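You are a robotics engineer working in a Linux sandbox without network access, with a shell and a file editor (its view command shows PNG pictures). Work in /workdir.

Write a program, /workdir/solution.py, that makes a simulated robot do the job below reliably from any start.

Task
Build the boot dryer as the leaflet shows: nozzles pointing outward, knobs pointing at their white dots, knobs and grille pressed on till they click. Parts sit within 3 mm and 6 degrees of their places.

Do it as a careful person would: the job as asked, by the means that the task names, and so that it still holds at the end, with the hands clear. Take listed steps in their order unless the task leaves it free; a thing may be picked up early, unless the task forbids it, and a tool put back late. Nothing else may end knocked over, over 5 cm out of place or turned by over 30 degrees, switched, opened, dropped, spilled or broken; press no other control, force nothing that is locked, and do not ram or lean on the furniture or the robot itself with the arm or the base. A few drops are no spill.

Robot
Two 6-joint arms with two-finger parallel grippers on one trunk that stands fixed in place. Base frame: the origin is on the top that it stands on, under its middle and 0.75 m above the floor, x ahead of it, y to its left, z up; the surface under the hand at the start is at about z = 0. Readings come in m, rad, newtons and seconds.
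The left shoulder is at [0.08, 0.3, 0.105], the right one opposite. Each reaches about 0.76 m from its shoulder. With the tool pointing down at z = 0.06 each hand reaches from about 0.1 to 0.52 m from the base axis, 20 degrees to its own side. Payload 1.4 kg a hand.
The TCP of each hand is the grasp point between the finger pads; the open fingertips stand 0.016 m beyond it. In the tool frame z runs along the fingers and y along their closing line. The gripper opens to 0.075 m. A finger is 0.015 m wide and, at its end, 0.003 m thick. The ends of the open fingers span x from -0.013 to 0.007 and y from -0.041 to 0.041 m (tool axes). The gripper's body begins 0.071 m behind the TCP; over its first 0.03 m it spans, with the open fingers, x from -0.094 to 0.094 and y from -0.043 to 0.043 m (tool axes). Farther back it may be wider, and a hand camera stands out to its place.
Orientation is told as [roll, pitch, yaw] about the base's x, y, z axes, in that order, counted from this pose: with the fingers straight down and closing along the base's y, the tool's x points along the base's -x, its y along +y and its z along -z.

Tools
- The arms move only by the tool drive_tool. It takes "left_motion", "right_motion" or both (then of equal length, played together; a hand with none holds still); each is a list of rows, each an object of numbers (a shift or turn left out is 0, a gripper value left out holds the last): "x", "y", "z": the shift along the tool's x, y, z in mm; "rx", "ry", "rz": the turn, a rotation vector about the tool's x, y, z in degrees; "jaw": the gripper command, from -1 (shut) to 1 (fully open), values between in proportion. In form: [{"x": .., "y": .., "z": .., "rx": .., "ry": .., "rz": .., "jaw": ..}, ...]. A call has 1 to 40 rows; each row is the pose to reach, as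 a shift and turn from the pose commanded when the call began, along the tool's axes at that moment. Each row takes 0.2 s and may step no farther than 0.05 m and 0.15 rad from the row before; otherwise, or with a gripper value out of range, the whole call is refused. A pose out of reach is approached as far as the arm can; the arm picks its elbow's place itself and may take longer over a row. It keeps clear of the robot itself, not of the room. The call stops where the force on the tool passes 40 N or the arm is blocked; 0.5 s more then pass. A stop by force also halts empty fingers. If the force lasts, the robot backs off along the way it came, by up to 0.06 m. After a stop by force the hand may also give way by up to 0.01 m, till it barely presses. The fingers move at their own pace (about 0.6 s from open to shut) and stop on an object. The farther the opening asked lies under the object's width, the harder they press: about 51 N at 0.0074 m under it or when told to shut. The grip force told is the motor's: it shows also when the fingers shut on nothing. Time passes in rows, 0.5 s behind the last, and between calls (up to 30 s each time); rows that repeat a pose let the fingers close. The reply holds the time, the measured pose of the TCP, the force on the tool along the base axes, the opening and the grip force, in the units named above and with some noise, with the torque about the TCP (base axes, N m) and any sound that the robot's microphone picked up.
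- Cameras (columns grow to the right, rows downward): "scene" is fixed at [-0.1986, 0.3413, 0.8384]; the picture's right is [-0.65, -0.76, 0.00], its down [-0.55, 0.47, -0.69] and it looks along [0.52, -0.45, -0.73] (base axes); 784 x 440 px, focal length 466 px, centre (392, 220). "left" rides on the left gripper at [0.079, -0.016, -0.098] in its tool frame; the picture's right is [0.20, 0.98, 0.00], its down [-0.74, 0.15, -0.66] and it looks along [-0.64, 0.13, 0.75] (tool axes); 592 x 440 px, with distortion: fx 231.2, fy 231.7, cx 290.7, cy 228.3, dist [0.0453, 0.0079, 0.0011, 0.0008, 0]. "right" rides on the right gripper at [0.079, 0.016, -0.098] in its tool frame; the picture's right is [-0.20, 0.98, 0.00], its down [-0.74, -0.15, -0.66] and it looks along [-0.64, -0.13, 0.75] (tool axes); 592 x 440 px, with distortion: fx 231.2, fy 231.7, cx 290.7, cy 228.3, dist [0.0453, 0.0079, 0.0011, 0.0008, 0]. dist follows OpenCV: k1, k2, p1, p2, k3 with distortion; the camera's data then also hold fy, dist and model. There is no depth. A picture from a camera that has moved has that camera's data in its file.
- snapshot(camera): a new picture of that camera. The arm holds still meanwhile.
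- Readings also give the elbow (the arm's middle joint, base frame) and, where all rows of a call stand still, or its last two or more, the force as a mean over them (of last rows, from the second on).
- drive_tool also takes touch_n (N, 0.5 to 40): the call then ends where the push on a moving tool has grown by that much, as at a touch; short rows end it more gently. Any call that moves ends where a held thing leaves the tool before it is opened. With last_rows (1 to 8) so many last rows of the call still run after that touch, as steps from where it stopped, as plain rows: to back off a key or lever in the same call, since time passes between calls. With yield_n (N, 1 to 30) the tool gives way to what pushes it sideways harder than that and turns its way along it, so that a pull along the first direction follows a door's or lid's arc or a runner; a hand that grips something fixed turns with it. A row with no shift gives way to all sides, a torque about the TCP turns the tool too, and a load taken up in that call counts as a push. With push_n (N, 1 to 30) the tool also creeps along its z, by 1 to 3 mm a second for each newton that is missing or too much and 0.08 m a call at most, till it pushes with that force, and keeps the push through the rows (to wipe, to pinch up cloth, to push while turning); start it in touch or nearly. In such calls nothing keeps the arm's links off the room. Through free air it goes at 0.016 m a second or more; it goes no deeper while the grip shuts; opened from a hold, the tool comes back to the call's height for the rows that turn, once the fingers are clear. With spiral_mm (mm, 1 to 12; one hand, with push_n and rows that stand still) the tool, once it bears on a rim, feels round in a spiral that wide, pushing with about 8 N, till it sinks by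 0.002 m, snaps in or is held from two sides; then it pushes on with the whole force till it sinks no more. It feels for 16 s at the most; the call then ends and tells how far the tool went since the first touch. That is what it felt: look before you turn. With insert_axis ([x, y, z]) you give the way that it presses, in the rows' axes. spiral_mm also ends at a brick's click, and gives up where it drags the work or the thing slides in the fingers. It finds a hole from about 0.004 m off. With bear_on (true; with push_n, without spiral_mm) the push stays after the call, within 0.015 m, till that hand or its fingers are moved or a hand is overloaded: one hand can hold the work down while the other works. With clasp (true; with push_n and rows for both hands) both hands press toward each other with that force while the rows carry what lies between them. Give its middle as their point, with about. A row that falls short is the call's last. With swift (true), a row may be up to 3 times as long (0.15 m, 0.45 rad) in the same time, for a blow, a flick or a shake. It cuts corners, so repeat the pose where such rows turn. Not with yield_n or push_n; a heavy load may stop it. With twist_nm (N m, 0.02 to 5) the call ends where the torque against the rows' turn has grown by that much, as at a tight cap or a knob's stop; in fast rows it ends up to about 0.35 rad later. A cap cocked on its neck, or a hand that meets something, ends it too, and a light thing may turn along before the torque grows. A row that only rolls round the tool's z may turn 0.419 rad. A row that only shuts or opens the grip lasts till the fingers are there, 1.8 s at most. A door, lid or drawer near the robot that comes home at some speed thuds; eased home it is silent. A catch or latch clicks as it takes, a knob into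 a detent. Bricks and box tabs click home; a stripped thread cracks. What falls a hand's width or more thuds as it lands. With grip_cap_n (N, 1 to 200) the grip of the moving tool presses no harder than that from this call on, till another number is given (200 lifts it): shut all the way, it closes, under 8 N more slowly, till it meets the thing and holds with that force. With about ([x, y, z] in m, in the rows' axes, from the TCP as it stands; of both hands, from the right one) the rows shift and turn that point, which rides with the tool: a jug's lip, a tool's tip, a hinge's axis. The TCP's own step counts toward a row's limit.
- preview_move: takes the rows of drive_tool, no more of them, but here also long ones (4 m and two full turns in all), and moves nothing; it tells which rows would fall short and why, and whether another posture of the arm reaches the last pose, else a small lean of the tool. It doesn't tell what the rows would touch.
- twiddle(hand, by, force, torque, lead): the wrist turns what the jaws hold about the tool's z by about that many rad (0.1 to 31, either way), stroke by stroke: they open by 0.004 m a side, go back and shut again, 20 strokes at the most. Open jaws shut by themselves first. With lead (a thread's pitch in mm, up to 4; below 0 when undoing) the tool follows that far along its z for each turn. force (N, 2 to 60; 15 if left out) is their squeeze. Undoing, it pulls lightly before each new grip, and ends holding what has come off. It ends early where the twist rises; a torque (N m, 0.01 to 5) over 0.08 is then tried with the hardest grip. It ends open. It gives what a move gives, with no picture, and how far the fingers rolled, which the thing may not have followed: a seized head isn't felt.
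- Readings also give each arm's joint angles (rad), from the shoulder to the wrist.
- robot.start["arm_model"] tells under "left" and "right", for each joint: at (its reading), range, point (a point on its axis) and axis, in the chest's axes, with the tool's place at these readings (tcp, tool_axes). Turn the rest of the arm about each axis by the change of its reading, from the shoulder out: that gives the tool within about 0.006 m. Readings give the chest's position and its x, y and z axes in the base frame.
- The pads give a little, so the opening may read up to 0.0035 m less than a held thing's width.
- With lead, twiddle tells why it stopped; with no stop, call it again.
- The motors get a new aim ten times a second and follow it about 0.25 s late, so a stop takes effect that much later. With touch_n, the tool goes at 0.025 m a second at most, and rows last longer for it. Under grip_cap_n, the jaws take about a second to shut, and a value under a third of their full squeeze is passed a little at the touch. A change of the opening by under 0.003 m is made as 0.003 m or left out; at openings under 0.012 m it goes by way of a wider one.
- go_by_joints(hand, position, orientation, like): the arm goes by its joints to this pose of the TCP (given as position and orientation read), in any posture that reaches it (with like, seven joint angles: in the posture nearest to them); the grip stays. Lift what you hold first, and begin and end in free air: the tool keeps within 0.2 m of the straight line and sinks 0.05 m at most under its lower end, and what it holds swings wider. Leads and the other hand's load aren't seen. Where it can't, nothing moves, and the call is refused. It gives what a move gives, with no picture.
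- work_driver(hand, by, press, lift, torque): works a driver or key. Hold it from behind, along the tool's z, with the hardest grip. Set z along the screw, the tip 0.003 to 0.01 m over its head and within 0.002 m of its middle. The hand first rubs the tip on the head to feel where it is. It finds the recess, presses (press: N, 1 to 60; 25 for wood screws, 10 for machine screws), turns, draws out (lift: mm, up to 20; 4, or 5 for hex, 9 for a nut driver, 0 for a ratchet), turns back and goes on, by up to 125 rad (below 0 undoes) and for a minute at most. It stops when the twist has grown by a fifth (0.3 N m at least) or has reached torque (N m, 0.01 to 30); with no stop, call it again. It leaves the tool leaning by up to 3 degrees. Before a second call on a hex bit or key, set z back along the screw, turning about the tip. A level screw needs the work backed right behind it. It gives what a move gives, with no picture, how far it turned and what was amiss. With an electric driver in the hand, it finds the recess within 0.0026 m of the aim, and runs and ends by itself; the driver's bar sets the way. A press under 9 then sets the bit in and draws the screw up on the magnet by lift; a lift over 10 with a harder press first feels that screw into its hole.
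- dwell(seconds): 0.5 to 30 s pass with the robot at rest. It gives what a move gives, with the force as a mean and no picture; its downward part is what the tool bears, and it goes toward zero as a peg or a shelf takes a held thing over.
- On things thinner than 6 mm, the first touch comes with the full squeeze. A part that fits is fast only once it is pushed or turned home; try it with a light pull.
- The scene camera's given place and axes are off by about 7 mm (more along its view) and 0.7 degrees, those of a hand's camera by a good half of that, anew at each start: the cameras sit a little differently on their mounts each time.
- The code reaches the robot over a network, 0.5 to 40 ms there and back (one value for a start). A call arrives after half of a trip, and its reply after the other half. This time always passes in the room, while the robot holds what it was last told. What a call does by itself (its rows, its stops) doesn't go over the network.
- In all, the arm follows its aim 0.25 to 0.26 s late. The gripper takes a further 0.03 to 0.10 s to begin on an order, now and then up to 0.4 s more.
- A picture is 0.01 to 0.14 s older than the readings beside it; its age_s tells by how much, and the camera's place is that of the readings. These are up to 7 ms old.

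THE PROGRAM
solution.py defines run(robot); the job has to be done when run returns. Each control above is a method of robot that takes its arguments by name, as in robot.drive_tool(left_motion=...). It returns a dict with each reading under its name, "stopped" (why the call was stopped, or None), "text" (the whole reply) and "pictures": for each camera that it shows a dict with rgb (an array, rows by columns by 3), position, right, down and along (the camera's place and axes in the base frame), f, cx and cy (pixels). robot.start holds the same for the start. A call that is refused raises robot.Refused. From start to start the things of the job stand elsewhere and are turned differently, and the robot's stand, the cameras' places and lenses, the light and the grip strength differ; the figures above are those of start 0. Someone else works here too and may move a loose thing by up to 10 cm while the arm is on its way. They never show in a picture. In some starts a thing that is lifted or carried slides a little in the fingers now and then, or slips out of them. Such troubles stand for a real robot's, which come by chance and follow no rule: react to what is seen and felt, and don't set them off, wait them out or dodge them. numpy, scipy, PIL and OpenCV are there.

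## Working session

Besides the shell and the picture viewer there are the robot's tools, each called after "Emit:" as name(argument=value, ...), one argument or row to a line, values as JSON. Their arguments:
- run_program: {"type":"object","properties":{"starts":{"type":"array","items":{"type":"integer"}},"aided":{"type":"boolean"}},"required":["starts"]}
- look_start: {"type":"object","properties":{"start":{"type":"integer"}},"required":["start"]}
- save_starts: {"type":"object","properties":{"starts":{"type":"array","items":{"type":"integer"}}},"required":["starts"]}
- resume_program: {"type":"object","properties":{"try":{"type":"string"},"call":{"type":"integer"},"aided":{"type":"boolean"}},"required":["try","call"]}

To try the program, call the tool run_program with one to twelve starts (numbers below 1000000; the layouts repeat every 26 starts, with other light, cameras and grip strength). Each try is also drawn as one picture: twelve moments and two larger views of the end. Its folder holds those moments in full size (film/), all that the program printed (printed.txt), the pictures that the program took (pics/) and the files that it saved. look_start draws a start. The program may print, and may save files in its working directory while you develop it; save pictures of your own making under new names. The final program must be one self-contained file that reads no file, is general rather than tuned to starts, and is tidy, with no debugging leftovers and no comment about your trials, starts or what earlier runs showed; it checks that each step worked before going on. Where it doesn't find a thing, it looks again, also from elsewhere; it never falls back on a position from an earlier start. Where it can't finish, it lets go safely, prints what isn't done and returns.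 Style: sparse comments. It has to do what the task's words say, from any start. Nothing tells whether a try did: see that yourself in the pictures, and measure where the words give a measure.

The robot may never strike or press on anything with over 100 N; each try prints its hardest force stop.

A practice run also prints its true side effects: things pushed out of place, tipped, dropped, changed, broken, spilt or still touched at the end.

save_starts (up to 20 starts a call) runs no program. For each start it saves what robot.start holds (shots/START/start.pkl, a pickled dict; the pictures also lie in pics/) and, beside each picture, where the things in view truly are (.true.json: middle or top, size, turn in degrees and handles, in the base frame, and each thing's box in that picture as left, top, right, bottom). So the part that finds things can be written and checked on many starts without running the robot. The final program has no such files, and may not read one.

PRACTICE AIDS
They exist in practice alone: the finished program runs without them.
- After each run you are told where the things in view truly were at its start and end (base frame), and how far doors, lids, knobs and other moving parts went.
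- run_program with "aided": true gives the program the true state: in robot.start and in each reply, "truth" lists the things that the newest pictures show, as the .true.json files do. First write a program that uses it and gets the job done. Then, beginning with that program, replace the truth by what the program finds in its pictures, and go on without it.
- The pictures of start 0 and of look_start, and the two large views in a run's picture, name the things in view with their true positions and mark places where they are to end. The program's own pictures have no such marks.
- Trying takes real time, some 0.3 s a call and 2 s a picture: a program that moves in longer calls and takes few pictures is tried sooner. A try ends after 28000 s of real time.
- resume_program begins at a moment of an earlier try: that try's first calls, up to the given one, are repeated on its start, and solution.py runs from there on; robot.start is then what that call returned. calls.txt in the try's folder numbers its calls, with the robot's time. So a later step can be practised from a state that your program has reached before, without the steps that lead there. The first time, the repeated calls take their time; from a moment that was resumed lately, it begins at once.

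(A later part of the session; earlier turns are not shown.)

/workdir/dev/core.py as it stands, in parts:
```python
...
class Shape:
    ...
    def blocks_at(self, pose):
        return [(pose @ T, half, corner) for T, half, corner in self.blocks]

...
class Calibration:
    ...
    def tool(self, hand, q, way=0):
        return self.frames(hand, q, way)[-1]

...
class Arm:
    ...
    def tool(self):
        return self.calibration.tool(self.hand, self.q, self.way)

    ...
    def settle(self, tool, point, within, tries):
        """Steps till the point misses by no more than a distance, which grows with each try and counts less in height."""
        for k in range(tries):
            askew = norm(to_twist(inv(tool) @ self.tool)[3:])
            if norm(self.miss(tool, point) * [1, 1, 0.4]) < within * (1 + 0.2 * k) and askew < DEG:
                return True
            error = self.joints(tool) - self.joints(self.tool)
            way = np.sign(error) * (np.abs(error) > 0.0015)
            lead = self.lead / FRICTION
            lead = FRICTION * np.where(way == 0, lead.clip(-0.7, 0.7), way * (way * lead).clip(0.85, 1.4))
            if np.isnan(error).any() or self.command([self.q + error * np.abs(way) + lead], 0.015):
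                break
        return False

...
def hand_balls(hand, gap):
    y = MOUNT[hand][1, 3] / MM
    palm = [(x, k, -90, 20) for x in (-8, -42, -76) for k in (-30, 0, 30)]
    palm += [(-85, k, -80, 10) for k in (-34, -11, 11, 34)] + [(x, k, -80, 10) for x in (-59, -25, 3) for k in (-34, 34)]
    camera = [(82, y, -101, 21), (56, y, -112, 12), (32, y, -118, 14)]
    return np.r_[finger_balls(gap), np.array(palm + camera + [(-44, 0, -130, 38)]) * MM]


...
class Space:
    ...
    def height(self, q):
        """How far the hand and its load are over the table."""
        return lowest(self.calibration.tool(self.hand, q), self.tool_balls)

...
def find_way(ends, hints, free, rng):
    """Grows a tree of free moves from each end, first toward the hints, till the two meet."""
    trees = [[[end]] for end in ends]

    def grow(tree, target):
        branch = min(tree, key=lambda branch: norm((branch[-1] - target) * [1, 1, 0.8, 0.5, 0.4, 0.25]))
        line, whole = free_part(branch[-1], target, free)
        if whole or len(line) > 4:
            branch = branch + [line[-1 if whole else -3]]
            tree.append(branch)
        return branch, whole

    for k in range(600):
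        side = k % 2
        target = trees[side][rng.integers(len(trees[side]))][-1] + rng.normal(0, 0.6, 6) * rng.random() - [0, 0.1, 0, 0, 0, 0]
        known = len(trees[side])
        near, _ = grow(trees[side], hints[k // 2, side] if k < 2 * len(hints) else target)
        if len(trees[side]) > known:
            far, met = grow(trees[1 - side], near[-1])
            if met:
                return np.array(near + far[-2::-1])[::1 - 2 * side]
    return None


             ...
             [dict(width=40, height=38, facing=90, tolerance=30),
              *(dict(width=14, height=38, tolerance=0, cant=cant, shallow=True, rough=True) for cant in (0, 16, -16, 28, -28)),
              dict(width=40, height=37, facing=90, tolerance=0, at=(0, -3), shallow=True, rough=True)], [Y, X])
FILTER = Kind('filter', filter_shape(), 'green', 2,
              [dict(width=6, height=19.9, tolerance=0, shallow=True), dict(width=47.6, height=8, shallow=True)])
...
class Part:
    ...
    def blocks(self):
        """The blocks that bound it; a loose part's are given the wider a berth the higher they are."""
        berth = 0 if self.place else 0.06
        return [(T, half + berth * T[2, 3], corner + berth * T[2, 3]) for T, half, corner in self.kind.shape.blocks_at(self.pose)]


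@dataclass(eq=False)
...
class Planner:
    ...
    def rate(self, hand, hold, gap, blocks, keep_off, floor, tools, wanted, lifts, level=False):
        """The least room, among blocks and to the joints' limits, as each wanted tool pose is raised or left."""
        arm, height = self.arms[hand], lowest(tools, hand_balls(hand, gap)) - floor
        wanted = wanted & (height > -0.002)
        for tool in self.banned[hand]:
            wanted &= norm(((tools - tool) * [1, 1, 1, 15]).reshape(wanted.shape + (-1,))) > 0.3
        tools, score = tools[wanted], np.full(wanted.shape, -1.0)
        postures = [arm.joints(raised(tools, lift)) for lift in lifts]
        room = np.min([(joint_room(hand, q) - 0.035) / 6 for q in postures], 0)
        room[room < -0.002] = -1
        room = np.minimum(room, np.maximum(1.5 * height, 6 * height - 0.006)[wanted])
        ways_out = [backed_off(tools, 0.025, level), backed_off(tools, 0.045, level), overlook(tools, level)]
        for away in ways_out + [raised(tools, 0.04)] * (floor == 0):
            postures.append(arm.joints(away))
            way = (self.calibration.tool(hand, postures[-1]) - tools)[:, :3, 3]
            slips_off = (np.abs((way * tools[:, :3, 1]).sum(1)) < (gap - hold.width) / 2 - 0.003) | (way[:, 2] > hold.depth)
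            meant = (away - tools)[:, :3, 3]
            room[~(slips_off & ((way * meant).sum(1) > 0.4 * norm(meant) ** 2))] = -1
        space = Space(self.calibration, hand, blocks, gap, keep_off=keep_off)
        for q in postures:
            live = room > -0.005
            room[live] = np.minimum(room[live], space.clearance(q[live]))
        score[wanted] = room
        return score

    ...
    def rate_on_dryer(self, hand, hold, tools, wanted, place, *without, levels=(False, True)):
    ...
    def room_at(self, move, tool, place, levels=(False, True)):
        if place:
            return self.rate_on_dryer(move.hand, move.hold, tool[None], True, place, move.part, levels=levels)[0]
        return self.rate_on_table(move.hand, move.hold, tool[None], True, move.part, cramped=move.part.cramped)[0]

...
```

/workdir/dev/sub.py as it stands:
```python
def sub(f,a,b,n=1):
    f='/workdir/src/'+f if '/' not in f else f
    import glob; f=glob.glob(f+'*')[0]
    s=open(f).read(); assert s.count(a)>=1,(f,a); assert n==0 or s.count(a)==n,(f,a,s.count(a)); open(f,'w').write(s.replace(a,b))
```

```bash
cd /workdir && cat src/20_vision.py src/30_calibration.py; cat dev/debug.py
```

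```text
# ---------------------------------------------------------------- pictures

# Log ratios of red and of blue to green, and log green, all relative to the table's wood; then their spreads.
COLOURS = {'wood': [(0, 0, -0.1), (0.035, 0.045, 0.35)],
           'black': [(-0.15, 0.27, -0.95), (0.06, 0.07, 0.35)],
           'white': [(-0.17, 0.27, 0.15), (0.045, 0.05, 0.3)],
           'blue': [(-0.5, 0.68, -0.75), (0.17, 0.13, 0.4)],
           'green': [(-0.62, -0.05, -0.3), (0.16, 0.1, 0.3)],
           'orange': [(0.54, -0.46, -0.47), (0.08, 0.22, 0.35)],
           'brown': [(0.25, -0.06, -0.54), (0.05, 0.045, 0.3)],
           'red': [(0.8, 0.19, -0.85), (0.2, 0.08, 0.4)]}
GREYS, WARM = ('black', 'white', 'green'), ('orange', 'brown', 'red')
LABEL = {name: k for k, name in enumerate([*COLOURS, 'other', 'unseen'])}


class View:
    """A picture with its lens: `image` has heightened colours, `free` marks usable pixels, `pose` is calibrated."""

    def __init__(self, camera, picture):
        self.camera = camera
        self.rgb = picture['rgb']
        plain = self.smooth()
        self.image = 2.5 * plain - 1.5 * plain.mean(2, keepdims=True)
        self.focal = np.array([picture['f'], picture.get('fy', picture['f'])])
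        self.centre = np.array([picture['cx'], picture['cy']]) - 0.5
        self.dist = np.array(picture.get('dist', np.zeros(5)), float)
        self.read = shift(picture['position'])
        axes = np.array([picture['right'], picture['down'], picture['along']]).T
        self.read[:3, :3] = Rotation.from_matrix(axes).as_matrix()
        self.pose, self.q, self.way = self.read, None, None
        self.free, self.masks = np.ones(self.rgb.shape[:2], np.uint8), {}

    def smooth(self):
        return cv2.GaussianBlur(self.rgb.astype(np.float32), (0, 0), 0.7)

    @cached_property
    def labels(self):
        """The colour that each pixel has."""
        red, green, blue = np.moveaxis(np.log(self.smooth() + 6), 2, 0)
        tone = np.array([red - green, blue - green, green])
        wood = (np.abs(tone[0] - 0.25) < 0.15) & (np.abs(tone[1] + 0.45) < 0.25)
        tone -= np.median(tone[:, wood], 1)[:, None, None] if wood.any() else 0
        cost = [sum(((layer - m) / s) ** 2 + 2 * np.log(s) for layer, m, s in zip(tone, mean, spread))
                for mean, spread in COLOURS.values()]
        labels = np.argmin(cost + [np.zeros_like(red)], 0).astype(np.uint8)
        return np.where(self.free, labels, LABEL['unseen']).astype(np.uint8)

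    def may_be(self, colour):
        """For each pixel, whether a thing of this colour could look like that."""
        if colour not in self.masks:
            family = GREYS if colour in GREYS else WARM if colour in WARM else (colour,)
            unlike = np.isin(self.labels, [LABEL[other] for other in COLOURS if other not in family])
            self.masks[colour] = (~unlike).astype(np.uint8) * 255
        return self.masks[colour]

    def lookup(self, image, points, outside):
        """The values of an image at points in the room."""
        seen = apply(inv(self.pose), points)
        u, v = np.moveaxis(np.rint(self.pixels(seen)).astype(int), -1, 0)
        h, w = image.shape
        inside = (seen[..., 2] > 0.02) & (u >= 0) & (u < w) & (v >= 0) & (v < h)
        return np.where(inside, image[v.clip(0, h - 1), u.clip(0, w - 1)], outside)

    def pixels(self, points):
        depth = np.maximum(points[..., 2], 1e-3)
        x, y = (points[..., 0] / depth).clip(-3, 3), (points[..., 1] / depth).clip(-3, 3)
        k1, k2, p1, p2, k3 = self.dist
        r2 = x * x + y * y
        k = 1 + r2 * (k1 + r2 * (k2 + r2 * k3))
        return np.stack([x * k + 2 * p1 * x * y + p2 * (r2 + 2 * x * x),
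                         y * k + p1 * (r2 + 2 * y * y) + 2 * p2 * x * y], -1) * self.focal + self.centre

    def usable(self, uv):
        h, w = self.free.shape
        u, v = np.moveaxis(np.rint(uv).astype(int), -1, 0)
        return (u > 2) & (u < w - 3) & (v > 3) & (v < h - 3) & (self.free[v.clip(0, h - 1), u.clip(0, w - 1)] > 0)

    def on_screen(self, points, normals):
        """Pixels of edge points, their normals in the picture, and pixels per metre along these."""
        uv = self.pixels(points)
        tangent = unit(self.pixels(points + 1e-4 * np.cross(normals, unit(points))) - uv)
        across = np.c_[tangent[:, 1], -tangent[:, 0]]
        scale = ((self.pixels(points + 1e-4 * normals) - uv) * across).sum(1) / 1e-4
        return uv, across * np.sign(scale)[:, None], np.abs(scale)

    def blot(self, centres, radii):
        """Marks what these balls cover as unusable."""
        seen = apply(inv(self.pose), centres)
        for (u, v), depth, r in zip(self.pixels(seen), seen[:, 2], radii):
            if depth > 0.12:
                cv2.circle(self.free, (round(u), round(v)), round((r + 0.006) * self.focal[0] / depth), 0, -1)

    def paint(self, canvas, shape, T, value):
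        """Fills the outline of a shape at pose T in the camera's frame."""
        for corners, _ in shape.solids:
            points = apply(T, corners)
            if points[:, 2].min() > 0.005:
                hull = cv2.convexHull(np.rint(self.pixels(points) * 8).astype(np.int32))
                cv2.fillConvexPoly(canvas, hull, value, shift=3)


def sample(image, uv):
    uv = uv.astype(np.float32)
    return cv2.remap(image, uv[..., 0], uv[..., 1], cv2.INTER_LINEAR, borderMode=cv2.BORDER_REPLICATE)


def find_steps(view, uv, across, sign, reach, colour):
    """Offset and weight of the likeliest step along each short line; outlines have the colour on their inside."""
    if not len(uv):
        return np.zeros(0), np.zeros(0)
    k = np.arange(-reach - 1.5, reach + 1.6, 0.5)
    line = uv[:, None] + k[:, None] * across[:, None]
    beside = np.c_[-across[:, 1], across[:, 0]][:, None]
    profile = sum(sample(view.image, line + j * beside) for j in (-1, 0, 1)) / 3
    step, k = profile[:, 4:] - profile[:, :-4], k[2:-2]
    size = np.where(sign[:, None] == 0, np.sqrt((step ** 2).mean(2)), np.maximum(step.mean(2) * sign[:, None], 0))
    mid = size[:, 1:-1]
    peak = 1.0 * ((mid >= size[:, :-2]) & (mid > size[:, 2:]))
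    if colour:
        inside = sample(view.may_be(colour), line[:, 3:-3] - 2.2 * across[:, None]) / 255
        peak *= np.where(sign[:, None] == 0, 0.2 + 0.8 * inside, 1)
    each, best = np.arange(len(uv)), (peak * mid / (mid + 12) * np.exp(-0.5 * (k[1:-1] / reach) ** 2)).argmax(1)
    a, b, c = (size[each, best + j] for j in range(3))
    offset = k[best + 1] + 0.25 * (a - c) / np.minimum(a - 2 * b + c, -1e-6)
    return offset, peak[each, best] * (b > 3) * b ** 2 / (b ** 2 + 100)


def visible_edges(view, shape, T, blockers=()):
    eye = inv(T)[:3, 3]
    points, normals, sign, shown = shape.edges(eye)
    seen = apply(T, points)
    keep = np.flatnonzero(shown & (seen[:, 2] > 0.03) & view.usable(view.pixels(seen)))
    keep = keep[~shape.hides(eye, points[keep])]
    for other, pose in blockers:
        back = inv(pose)
        keep = keep[~other.hides(back[:3, 3], apply(back, seen[keep]), 1 * MM)]
    return seen[keep], normals[keep] @ T[:3, :3].T, sign[keep], keep


class Edges:
    """A shape's edges at pose T in the camera's frame, matched to the picture within reach pixels.

    A small twist x of the shape in the camera's frame should make `rows @ x` equal `offset`.
    """

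    def __init__(self, view, shape, T, reach, blockers=()):
        points, normals, sign, self.index = visible_edges(view, shape, T, blockers)
        self.uv, across, scale = view.on_screen(points, normals)
        self.offset, self.weight = find_steps(view, self.uv, across, sign, reach, shape.colour)
        self.rows = np.c_[normals, np.cross(points, normals)] * scale[:, None]
        self.hits = (self.weight * np.exp(-0.5 * (self.offset / 0.8) ** 2)).sum()


@dataclass
class Fit:
    pose: np.ndarray
    information: np.ndarray
    hits: float
    count: int
    surprise: float

    @property
    def share(self):
        return self.hits / (self.count + 5)

    @property
    def score(self):
        return self.hits - 0.35 * self.count - self.surprise


def fit(shape, pose, spread, sights, reaches=(6, 4, 3, 2, 2), start=np.zeros(6)):
    """Refines a pose on the edges in one or more pictures, beginning a twist away from it.

    spread is the covariance of a twist in the shape's own frame. Each sight is a view, the transform from
    the pose's frame to its camera, and the (shape, pose in that camera) pairs that may be in the way.
    """
    prior, total, pose = np.linalg.inv(spread), start, pose @ from_twist(start)
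    for reach in reaches:
        found = [Edges(view, shape, T @ pose, reach, blockers) for view, T, blockers in sights]
        rows = np.concatenate([e.rows @ adjoint(T @ pose) for e, (_, T, _) in zip(found, sights)])
        offset = np.concatenate([e.offset for e in found])
        weight = np.concatenate([e.weight for e in found])
        x = np.zeros(6)
        for scale in reach / np.array([1.5, 2.5, 3.5, 4]):
            w = weight / (1 + ((offset - rows @ x) / scale) ** 2) ** 2 / max(scale, 1) ** 2
            information = rows.T @ (rows * w[:, None])
            x = np.linalg.solve(information + prior, rows.T @ (w * offset) - prior @ total)
        pose, total = pose @ from_twist(x), total + x
    found = [Edges(view, shape, T @ pose, 2, blockers) for view, T, blockers in sights]
    hits, count = sum(e.hits for e in found), sum(len(e.offset) for e in found)
    return Fit(pose, information, hits, count, total @ prior @ total)


@lru_cache(1)
def edge_maps(view):
    """How well each pixel matches an edge of each of 16 directions: signed ones first, then either sign."""
    smooth = cv2.GaussianBlur(np.log(np.maximum(view.image.mean(2), 0) + 20), (0, 0), 1.2)
    gx, gy = cv2.Sobel(smooth, cv2.CV_32F, 1, 0) / 8, cv2.Sobel(smooth, cv2.CV_32F, 0, 1) / 8
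    size = np.hypot(gx, gy) + 1e-6
    gain = size / (size + 0.02) * (view.free > 0)
    maps = []
    for dx, dy, _ in turn(2, np.arange(16) * np.pi / 8)[:, :3, 0].tolist():
        match = np.maximum((gx * dx + gy * dy) / size, 0) ** 2
        maps.append(cv2.GaussianBlur(cv2.dilate(match * match * match * gain, np.ones((3, 3))), (0, 0), 1.5))
    maps = np.pad((255 * np.array(maps)).astype(np.uint8), ((0, 0), (1, 1), (1, 1)))
    return np.r_[maps, np.maximum(maps, np.roll(maps, 8, 0))]


def best_guesses(view, shape, T, twists, count, blockers=()):
    """Of many small twists of a shape at pose T in the camera's frame, those that fit best and differ."""
    points, normals, sign, _ = visible_edges(view, shape, T, blockers)
    if len(points) < 8:
        return twists[:1]
    some = slice(None, None, 1 + len(points) // 200)
    points, normals, sign = points[some], normals[some], sign[some]
    across = view.on_screen(points, normals)[1]
    layer = np.rint(np.arctan2(across[:, 1], across[:, 0]) * 8 / np.pi + 8 * (sign < 0)).astype(int) % 16
    moves = shift(twists[:, :3])
    moves[:, :3, :3] = Rotation.from_rotvec(twists[:, 3:]).as_matrix()
    uv = view.pixels(apply(T @ moves @ inv(T), points))
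    u, v = np.moveaxis(np.rint(uv).astype(int) + 1, -1, 0)
    maps = edge_maps(view)
    score = maps[layer + 16 * (sign == 0), v.clip(0, maps.shape[1] - 1), u.clip(0, maps.shape[2] - 1)].mean(1)
    chosen = []
    for _ in range(count):
        chosen.append(score.argmax())
        score[norm(uv[:, ::8] - uv[chosen[-1], ::8]).mean(1) < 5] = -1
    return twists[chosen]


def search_fit(shape, view, T, spread, rng, blockers=()):
    """Fits a shape near pose T in the camera's frame, from several starts where that pose is unsure."""
    starts, reaches = [np.zeros(6)], [(5, 3, 2, 2)]
    if np.sqrt(spread.diagonal()[:3].max()) * view.focal[0] / norm(T[:3, 3]) > 2:
        twists = rng.multivariate_normal(np.zeros(6), 1.5 * spread, 4000)
        starts += list(best_guesses(view, shape, T, twists, 5, blockers))
        reaches = [(8, 6, 4, 3, 2, 2), (4, 3, 2, 2)]
    return max((fit(shape, T, 4 * spread, [(view, np.eye(4), blockers)], reach, start)
                for start in starts for reach in reaches), key=lambda found: found.score)


def spread_of(position, tilt, yaw):
    return np.diag(np.r_[np.broadcast_to(position, 3), tilt, tilt, yaw] ** 2)


# ---------------------------------------------------------------- calibration

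class Calibration:
    """The dryer's place and all that the readings get wrong, estimated from pictures of the dryer.

    The state holds the dryer's x, y and yaw, the scene camera's error and, for each arm, the error of its
    foot, its joint offsets, the error of its camera's mount, its joints' sag and their backlash.
    """

    ARM = np.r_[[0.025] * 3, [0.01] * 3, [0.04] * 6, [0.004] * 3, [0.006] * 3,
                0, 0.002, 0.003, 0.01, 0.015, 0, [0.002] * 6] + 1e-6
    START = {'scene': 3, 'left': 9, 'right': 39}
    JITTER = spread_of(0.3 * MM, 0.0015, 0.0015)

    def __init__(self):
        self.x = np.r_[0.3, np.zeros(68)]
        self.cov = np.diag(np.r_[0.1, 0.2, 0.3, [0.007] * 3, [0.01] * 3, self.ARM, self.ARM] ** 2)
        for hand, root in SHOULDER.items():
            self.trust(hand, solve_joints(root, pointing(root[:3, 3] + [0.35, 0, 0.02], 0, 0)), 0.003)
        self.prior = self.x.copy(), self.cov.copy()
        self.samples = []

    def trust(self, hand, q, error):
        """Takes the fingertips' read position at a posture to be right within an error."""
        *frames, tool = chain(SHOULDER[hand], q)
        back, J = inv(tool), np.zeros((3, len(self.x)))
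        J[:, self.START[hand]:][:, :12] = np.c_[adjoint(back @ SHOULDER[hand]), joint_twists(back, frames)][:3]
        self.cov -= self.cov @ J.T @ np.linalg.solve(J @ self.cov @ J.T + error ** 2 * np.eye(3), J @ self.cov)

    @property
    def dryer(self):
        return standing(*self.x[:3])

    def terms(self, hand):
        return self.x[self.START[hand]:][:30].reshape(5, 6)

    def root(self, hand):
        return SHOULDER[hand] @ from_twist(self.terms(hand)[0])

    def mount(self, hand):
        return from_twist(self.terms(hand)[2]) @ MOUNT[hand]

    @staticmethod
    def load(q):
        """Roughly the torque that the arm's weight puts on each joint."""
        upper, fore = q[..., 1], q[..., 1] + q[..., 2]
        hand = fore + q[..., 3]
        wrist = 0.8 * np.sin(hand) + 1.6 * np.sin(hand) * np.cos(q[..., 4])
        elbow = wrist + 5 * np.sin(fore - 0.24)
        none = np.zeros_like(upper)
        return np.stack([none, elbow + 8.4 * np.sin(upper), elbow, wrist, -1.6 * np.cos(hand) * np.sin(q[..., 4]),
                         none], -1)

    def frames(self, hand, q, way=0):
        _, offset, _, sag, lash = self.terms(hand)
        return chain(self.root(hand), q + offset + sag * self.load(q) + lash * way)

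    def tool(self, hand, q, way=0):
        return self.frames(hand, q, way)[-1]

    def joints(self, hand, tool):
        """The readings at which the tool truly has this pose."""
        _, offset, _, sag, _ = self.terms(hand)
        q = solve_joints(self.root(hand), tool) - offset
        return q - sag * self.load(q)

    def camera(self, view):
        """The camera's pose, and the twists of the world in it per unit of each state."""
        J = np.zeros((6, len(self.x)))
        k = self.START[view.camera]
        if view.camera == 'scene':
            J[:, k:k + 6] = -np.eye(6)
            return view.read @ from_twist(self.x[k:k + 6]), J
        frames = self.frames(view.camera, view.q, view.way)
        pose = frames[-1] @ self.mount(view.camera)
        back = inv(pose)
        axes = joint_twists(back, frames)
        J[:, k:k + 30] = -np.hstack([adjoint(back @ self.root(view.camera)), axes, adjoint(back @ frames[-1]),
                                     axes * self.load(view.q), axes * view.way])
        return pose, J

    def expect(self, view, pose, on_dryer=False):
        """A thing's pose in the camera, the derivative of its twist by the state, and the arm's jitter."""
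        camera, J = self.camera(view)
        T = inv(camera) @ pose
        J = adjoint(inv(T)) @ J
        if on_dryer:
            J[:, :3] = adjoint(inv(pose) @ shift(self.dryer[:3, 3]))[:, [0, 1, 5]]
        A = adjoint(inv(T) @ shift(0.12 * Z))
        return T, J, A @ self.JITTER @ A.T

    def doubt(self, hand, q):
        """How unsure the dryer's pose would be in a picture from this posture."""
        _, J, jitter = self.expect(SimpleNamespace(camera=hand, q=q, way=0), self.dryer, True)
        return np.linalg.slogdet(J @ self.cov @ J.T + jitter)[1]

    def add(self, view, measured, information):
        """Takes in the dryer's pose as fitted in a camera's frame; pictures that disagree with the rest count less."""
        camera = SimpleNamespace(camera=view.camera, read=view.read, q=view.q, way=view.way)
        self.samples.append((camera, measured, information))
        mean, cov = self.prior
        for trusted in (camera, camera, None, None):
            A = np.linalg.inv(cov)
            b = A @ (mean - self.x)
            for view, measured, information in self.samples:
                T, J, jitter = self.expect(view, self.dryer, True)
                W, off = information @ np.linalg.inv(np.eye(6) + jitter @ information), to_twist(inv(T) @ measured)
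                W /= 1 if view is trusted else 1 + (off @ W @ off / 25) ** 2
                A, b = A + J.T @ W @ J, b + J.T @ W @ off
            self.cov = np.linalg.inv(A)
            self.x = self.x + self.cov @ b

    def loosen(self, distance):
        """Allows for the dryer having slid by about this much."""
        self.cov = self.cov.copy()
        self.cov[:3, :3] += np.diag([1, 1, 25]) * distance ** 2
        self.prior, self.samples = (self.x.copy(), self.cov.copy()), []
import sys; sys.path.insert(0,'/workdir/dev')
import core, pickle, time, traceback, re, os
from core import *
np.set_printoptions(precision=1,suppress=True,linewidth=170)
INITIAL=[]; STATES=[]; LOG=[]; MOVES=[]; T0=time.time(); OUT=[]; S=[]; EVENTS=[]
def mm(T): return (to_twist(T)/np.repeat([MM,DEG],3)).round(1)
def now(): return max(a.reply['t'] for a in S[0].arms.values()) if S else 0
def say(*a):
    OUT.append(' '.join(str(x) for x in a))
    with open('debug.txt','a') as f: f.write(OUT[-1]+'\n')
def event(x): EVENTS.append(f'{now():.0f}:{x}'); say('!!',EVENTS[-1])
def hook(cls,name,after=None,before=None):
    raw=cls.__dict__[name] if isinstance(cls,type) else None
    f=getattr(cls,name)
    def g(*a,**k):
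        if before: before(*a,**k)
        r=f(*a,**k)
        if after: after(r,*a,**k)
        return r
    setattr(cls,name,staticmethod(g) if isinstance(raw,staticmethod) else g)
LAST={'fits':[]}
hook(core,'fit',lambda r,shape,*a,**k: LAST['fits'].append(r))
hook(Surveyor,'__init__',lambda r,s,*a: S.append(s))
def _look(v,s,camera):
    v.n=len(LOG); v.notes=[]; os.makedirs('v',exist_ok=True); cv2.imwrite(f'v/{v.n}.png',np.dstack([v.rgb,v.free*255]),[cv2.IMWRITE_PNG_COMPRESSION,1])
    LOG.append(dict(camera=camera,focal=v.focal,centre=v.centre,dist=v.dist,read=v.read,pose=v.pose,q=v.q,way=v.way,gap=s.arms[camera].gap if camera in s.arms else 0,mount=s.calibration.mount(camera) if camera in s.arms else None,notes=v.notes,t=now(),used=False))
hook(Surveyor,'look',_look)
def best(): return max(LAST['fits'],key=lambda f:f.score)
def _sight0(s,v,*a,**k): LAST['fits']=[]; LAST['T']=inv(v.pose)@s.calibration.dryer
def _sight(r,s,v,*a,**k):
    if not LAST['fits']: return
    f=best(); say('    sight',v.n,v.camera,r,mm(inv(LAST['T'])@f.pose),round(f.share,2),f.count); v.notes.append(('dryer',f.pose,'sight',f.share))
hook(Surveyor,'sight',_sight,_sight0)
def _m0(s,v,part,*a,**k): LAST['fits']=[]; LAST['P']=part.pose
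def _m(r,s,v,part,*a,**k):
    f=best(); who=sys._getframe(2).f_code.co_name
    say('    measure',v.n,who,part.kind.name,'NONE' if r is None else mm(inv(LAST['P'])@r),round(f.share,2),f.count); v.notes.append((part.kind.name,f.pose if r is None else inv(v.pose)@r,who,f.share))
    if r is None and who!='review': event(f'unseen {part.kind.name} in {who} #{v.n}')
hook(Surveyor,'measure',_m,_m0)
def _h0(s,v,m,*a,**k): LAST['fits']=[]; LAST['H']=m.held
def _h(r,s,v,m,*a,**k):
    f=best(); r=f.share>0.3; d=mm(inv(LAST['H'])@m.held); say('    held',v.n,r,d,round(f.share,2),f.count); v.notes.append((m.part.kind.name,inv(LOG[v.n]['mount'])@m.held,'held',f.share))
    if not r or norm(d[:3])>3 or norm(d[3:5])>4: event(f'held {m.part.kind.name} #{v.n} {r} {d}')
hook(Builder,'measure_held',_h,_h0)
def _drive(r,arm,poses,gap=None,**o):
    p=arm.reply; MOVES.append(dict(hand=arm.hand,t=p['t'],q=arm.q.copy(),aim=poses[-1],way=arm.way.copy(),F=p[arm.hand+'_wrist_force'],M=p[arm.hand+'_ft_torque'],n=len(poses),gap=arm.gap,o=o,adrift=arm.adrift,stopped=p['stopped'],who=sys._getframe(3).f_code.co_name,tool=arm.tool))
    if p['stopped']: event('STOP '+p['stopped'].split(':',1)[-1][:40])
    elif r: event('GUARD '+sys._getframe(5).f_code.co_name)
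    extra=[l[:200] for l in p['text'].split('\n') if 'out of reach' in l or not re.match(r'(t|left|right|chest|stops so)[^:]*:',l)]
    if extra and extra!=LAST.get('extra'): say('      text',extra)
    LAST['extra']=extra
hook(Arm,'drive',_drive)
hook(Arm,'settle',lambda r,arm,tool,point,*a,**k: say('      nudge' if a[0]==0 else '      settle',r,arm.miss(tool,point)*1000,mm(inv(tool)@arm.tool)[3:]))
def _p0(arm,point,force): LAST['pt']=apply(arm.tool,point[None])[0]
hook(Arm,'press',lambda r,arm,point,force: say('      press',force,(apply(arm.tool,point[None])[0]-LAST['pt'])*1000,'z',round(apply(arm.tool,point[None])[0,2]*1000,1),'F',MOVES[-2]['F'],arm.clicked),_p0)
def _carry0(s,m):
    say(f"{now():.0f}s CARRY {m.part.kind.name} {m.hand} {'reseat' if m.part.place else 'place' if m.place else 'relay'} from {(m.part.pose[:2,3]*1000).round()} to {(m.target[:2,3]*1000).round()} yaw {heading(m.target)/DEG:.0f} tilt {np.sign(-m.grip[2,0])*(180-lean(m.grip)/DEG):.0f} w {m.hold.width*1000:.0f} score {m.score*1000:.0f} keep {s.keep_off*1000:.0f} wall {time.time()-T0:.0f}")
hook(Builder,'carry',None,_carry0)
hook(Builder,'approach',lambda r,s,arm,m: None if r else event('replan '+m.part.kind.name))
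hook(Builder,'grasp',lambda r,s,arm,m: say('    grasp gap',round((arm.gap-m.hold.width)*1000,1),'force',arm.reply[arm.hand+'_finger_force']))
def _enter(r,s,arm,m,seated):
    say('    enter',r,'miss',arm.miss(seated,m.held[:3,3])*1000)
    if not r: event('jam '+m.part.kind.name[:4])
hook(Builder,'enter',_enter)
hook(Surveyor,'search',lambda r,s: INITIAL or INITIAL.extend((p.kind.name,p.pose,False) for p in s.parts))
def _home(r,s,arm,m,seated):
    say('    home',r,'miss',arm.miss(seated,m.held[:3,3])*1000)
    if not r: event('nothome '+m.part.kind.name[:4])
hook(Builder,'push_home',_home)
def off(s,place):
    d=mm(inv(s.calibration.dryer@place.pose())@place.part.pose); d[5]=wrap((heading(place.part.pose)-heading(s.calibration.dryer)-place.yaw)/DEG,360/place.kind.turns) if place.kind.turns<36 else 0
    return d
def _insp(r,s,place,*a):
    say('    inspect',place.kind.name,off(s,place),'sound',place.sound)
    if not place.sound: event(f'off {place.kind.name[:4]} z{off(s,place)[2]:.0f} a{off(s,place)[5]:.0f}')
hook(Builder,'inspect',_insp)
hook(Calibration,'loosen',lambda *a: event('loosen'))
hook(Surveyor,'lose',lambda r,s,part,near: event('lose '+part.kind.name+' in '+sys._getframe(2).f_code.co_name))
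hook(Surveyor,'detect',lambda r,s,*a,**k: say(f'{now():.0f}s detect: missing',[k.name for k in s.missing()],'doubtful',len(r),'views',[v.n for v in s.views],[(p.kind.name,(p.pose[:3,3]*1000).round().tolist(),round(lean(p.pose)/DEG)) for p in s.parts[LAST['n']:]]),lambda s,*a,**k: (LAST.update(n=len(s.parts)),STATES.append(dict(views=[v.n for v in s.views],parts=[(p.kind.name,p.pose,p.place is not None) for p in s.parts],a=a))))
_init=Failed.__init__
def _failed(self,*a): _init(self,*a); event('F '+str(a[0])[-28:]+'@'+sys._getframe(2).f_code.co_name)
Failed.__init__=_failed
import json
CFG=json.load(open('/workdir/dev/config.json')); START=re.findall(r'start(\d+)',os.getcwd()); DROPS=list(CFG.get(START[-1] if START else '',[]))
_plain=Arm.drive; RNG=np.random.default_rng(int(START[-1]) if START else 0)
def _dropping(arm,poses,gap=None,**o):
    f=sys._getframe(3)
    if DROPS and f.f_code.co_name=='go' and f.f_locals.get('part') and f.f_locals['part'].kind.name.startswith(DROPS[0]) and len(poses)>8:
        DROPS.pop(0); k=int(RNG.integers(4,min(len(poses)-3,22))); rows=arm.rows(poses[:k+3])
        for r in rows[arm.hand+'_motion'][k:]: r['jaw']=float(min(1,2*(arm.gap+0.012)/OPEN-1))
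        arm.take(arm.robot.drive_tool(**rows)); arm.aim=poses[k+2]; event(f'DROP at {(arm.tool[:3,3]*1000).round()}'); _plain(arm,[arm.aim]*4,0); return True
    return _plain(arm,poses,gap,**o)
Arm.drive=_dropping
def save(s):
    vs=[dict(e,final=s.calibration.camera(SimpleNamespace(**e))[0]) for e in LOG]
    pickle.dump(dict(views=vs,x=s.calibration.x,cov=s.calibration.cov,leaflet=s.leaflet,bounds=getattr(s,'bounds',None),room=s.room,moves=MOVES,states=STATES,initial=INITIAL,parts=[(p.kind.name,p.pose,p.place is not None) for p in s.parts]),open('log.pkl','wb'))
def main(robot):
    if not START and CFG: DROPS.extend(list(CFG.values())[int(abs(robot.start['left_position'][0]*1e4+robot.start['right_position'][1]*1e4))%len(CFG)])
    say(os.getcwd(),DROPS)
    try: core.run(robot)
    except Exception: say(traceback.format_exc()); print(traceback.format_exc()[-500:])
    s=S[0]; print(len(LOG),'pics',round(time.time()-T0),'s;',len(EVENTS),'events:','|'.join(e for e in EVENTS if ':held' not in e)[:260])
    print('yaws',[round(float(off(s,p)[5]),1) for st in s.steps for p in st if p.part and p.kind.turns==1])
    save(S[0])
```

```bash
cd /workdir && awk 'length>120 {print FILENAME":"FNR": "length}' src/*.py; python3 - <<'EOF'
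import ast,re,collections
s=open('dev/core.py').read(); t=ast.parse(s)
words=collections.Counter(re.findall(r'[A-Za-z_]\w*',s))
for n in ast.walk(t):
    if isinstance(n,(ast.FunctionDef,ast.ClassDef)) and words[n.name]<2: print('unused def',n.name)
    if isinstance(n,ast.Attribute) and isinstance(n.ctx,ast.Store):
        if not any(isinstance(m,ast.Attribute) and m.attr==n.attr and isinstance(m.ctx,ast.Load) for m in ast.walk(t)): print('attr never read',n.attr)
    if isinstance(n,ast.FunctionDef):
        loads={m.id for m in ast.walk(n) if isinstance(m,ast.Name) and isinstance(m.ctx,ast.Load)}
        for m in ast.walk(n):
            if isinstance(m,ast.Name) and isinstance(m.ctx,ast.Store) and m.id not in loads and m.id!='_': print('local unused',n.name,m.id)
        for a in n.args.args:
            if a.arg not in loads and a.arg!='self': print('arg unused',n.name,a.arg)
for n in t.body:
    if isinstance(n,ast.Assign):
        for m in ast.walk(n):
            if isinstance(m,ast.Name) and isinstance(m.ctx,ast.Store) and words[m.id]<2: print('const unused',m.id)
    if isinstance(n,(ast.Import,ast.ImportFrom)):
        for a in n.names:
            if words[a.asname or a.name]<2: print('import unused',a.name)
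EOF
```

```text
src/40_arm.py:109: 122
src/50_space.py:18: 121
src/50_space.py:111: 126
src/60_parts.py:100: 127
src/60_parts.py:128: 130
src/65_scene.py:81: 124
src/65_scene.py:102: 121
src/70_finding.py:120: 123
src/80_survey.py:256: 124
src/80_survey.py:257: 123
src/80_survey.py:268: 126
src/80_survey.py:312: 123
src/80_survey.py:316: 125
local unused __init__ votes
local unused __init__ votes
local unused peaks score
local unused peaks score
attr never read index
```

```bash
cd /workdir && rm -rf /tmp/src_backup_ctx11a && cp -r src /tmp/src_backup_ctx11a && cp dev/core.py /tmp/core_before_tidy.py && cd dev && cat sub.py && python3 - <<'EOF'
from sub import sub
sub('40','''        """Steps till the point misses by no more than a distance, which grows with each try and counts less in height."""''',
'''        """Steps till the point is within a distance, which grows with each try and counts less in height."""''')
sub('50','''    palm += [(-85, k, -80, 10) for k in (-34, -11, 11, 34)] + [(x, k, -80, 10) for x in (-59, -25, 3) for k in (-34, 34)]
''','''    palm += [(-85, k, -80, 10) for k in (-34, -11, 11, 34)]
    palm += [(x, k, -80, 10) for x in (-59, -25, 3) for k in (-34, 34)]
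''')
sub('50','''        target = trees[side][rng.integers(len(trees[side]))][-1] + rng.normal(0, 0.6, 6) * rng.random() - [0, 0.1, 0, 0, 0, 0]
        known = len(trees[side])
''','''        known = len(trees[side])
        target = trees[side][rng.integers(known)][-1] + rng.normal(0, 0.6, 6) * rng.random() - [0, 0.1, 0, 0, 0, 0]
''')
sub('60','''              *(dict(width=14, height=38, tolerance=0, cant=cant, shallow=True, rough=True) for cant in (0, 16, -16, 28, -28)),
''','''              *(dict(width=14, height=38, tolerance=0, cant=cant, shallow=True, rough=True)
                for cant in (0, 16, -16, 28, -28)),
''')
sub('60','''        return [(T, half + berth * T[2, 3], corner + berth * T[2, 3]) for T, half, corner in self.kind.shape.blocks_at(self.pose)]
''','''        return [(T, half + berth * T[2, 3], corner + berth * T[2, 3])
                for T, half, corner in self.kind.shape.blocks_at(self.pose)]
''')
sub('65','''            slips_off = (np.abs((way * tools[:, :3, 1]).sum(1)) < (gap - hold.width) / 2 - 0.003) | (way[:, 2] > hold.depth)
''','''            sideways = np.abs((way * tools[:, :3, 1]).sum(1))
            slips_off = (sideways < (gap - hold.width) / 2 - 0.003) | (way[:, 2] > hold.depth)
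''')
sub('65','''            return self.rate_on_dryer(move.hand, move.hold, tool[None], True, place, move.part, levels=levels)[0]
''','''            return self.rate_on_dryer(move.hand, move.hold, tool[None], True, place, move.part, levels=levels)[0]
''')
EOF
cd /workdir; awk 'length>120 {print FILENAME":"FNR": "$0}' src/*.py
```

```text
def sub(f,a,b,n=1):
    f='/workdir/src/'+f if '/' not in f else f
    import glob; f=glob.glob(f+'*')[0]
    s=open(f).read(); assert s.count(a)>=1,(f,a); assert n==0 or s.count(a)==n,(f,a,s.count(a)); open(f,'w').write(s.replace(a,b))
src/65_scene.py:103:         return np.max([self.rate(hand, hold, hold.parting, blocks, self.keep_off, DECK * MM, tools, wanted, lifts, level)
src/70_finding.py:120:     trials = [[fit(shape, pose, on_table(pose, 0.004, 0.15), [sight], (6, 4, 3, 2)) for sight in sights] for pose in poses]
src/80_survey.py:256:         cells = cells[((cells > self.bounds[0]) & (cells < self.bounds[1]))[:, :2].all(1) & (distance(STAND, cells) > 0.02)]
src/80_survey.py:257:         need = np.clip(0.7 + 8 * cells[:, 0], 0.1, 1) if near is None else 0.01 + np.exp(-(norm(cells - near) / 0.15) ** 2)
src/80_survey.py:268:             for q in self.lookouts(arm, places, swing + self.rng.uniform(-1.5, 1.5, n), self.rng.uniform(-0.3, 0.4, n))[:120]:
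src/80_survey.py:312:                 pose, share = confirm(place.kind.shape, np.concatenate([*map(place.kind.spun, poses)]), self.views, others)
src/80_survey.py:316:             if merit > 0.9 and part.kind in self.missing() and distance(taken, apply(part.pose, part.kind.inside)).min() > 0:
```

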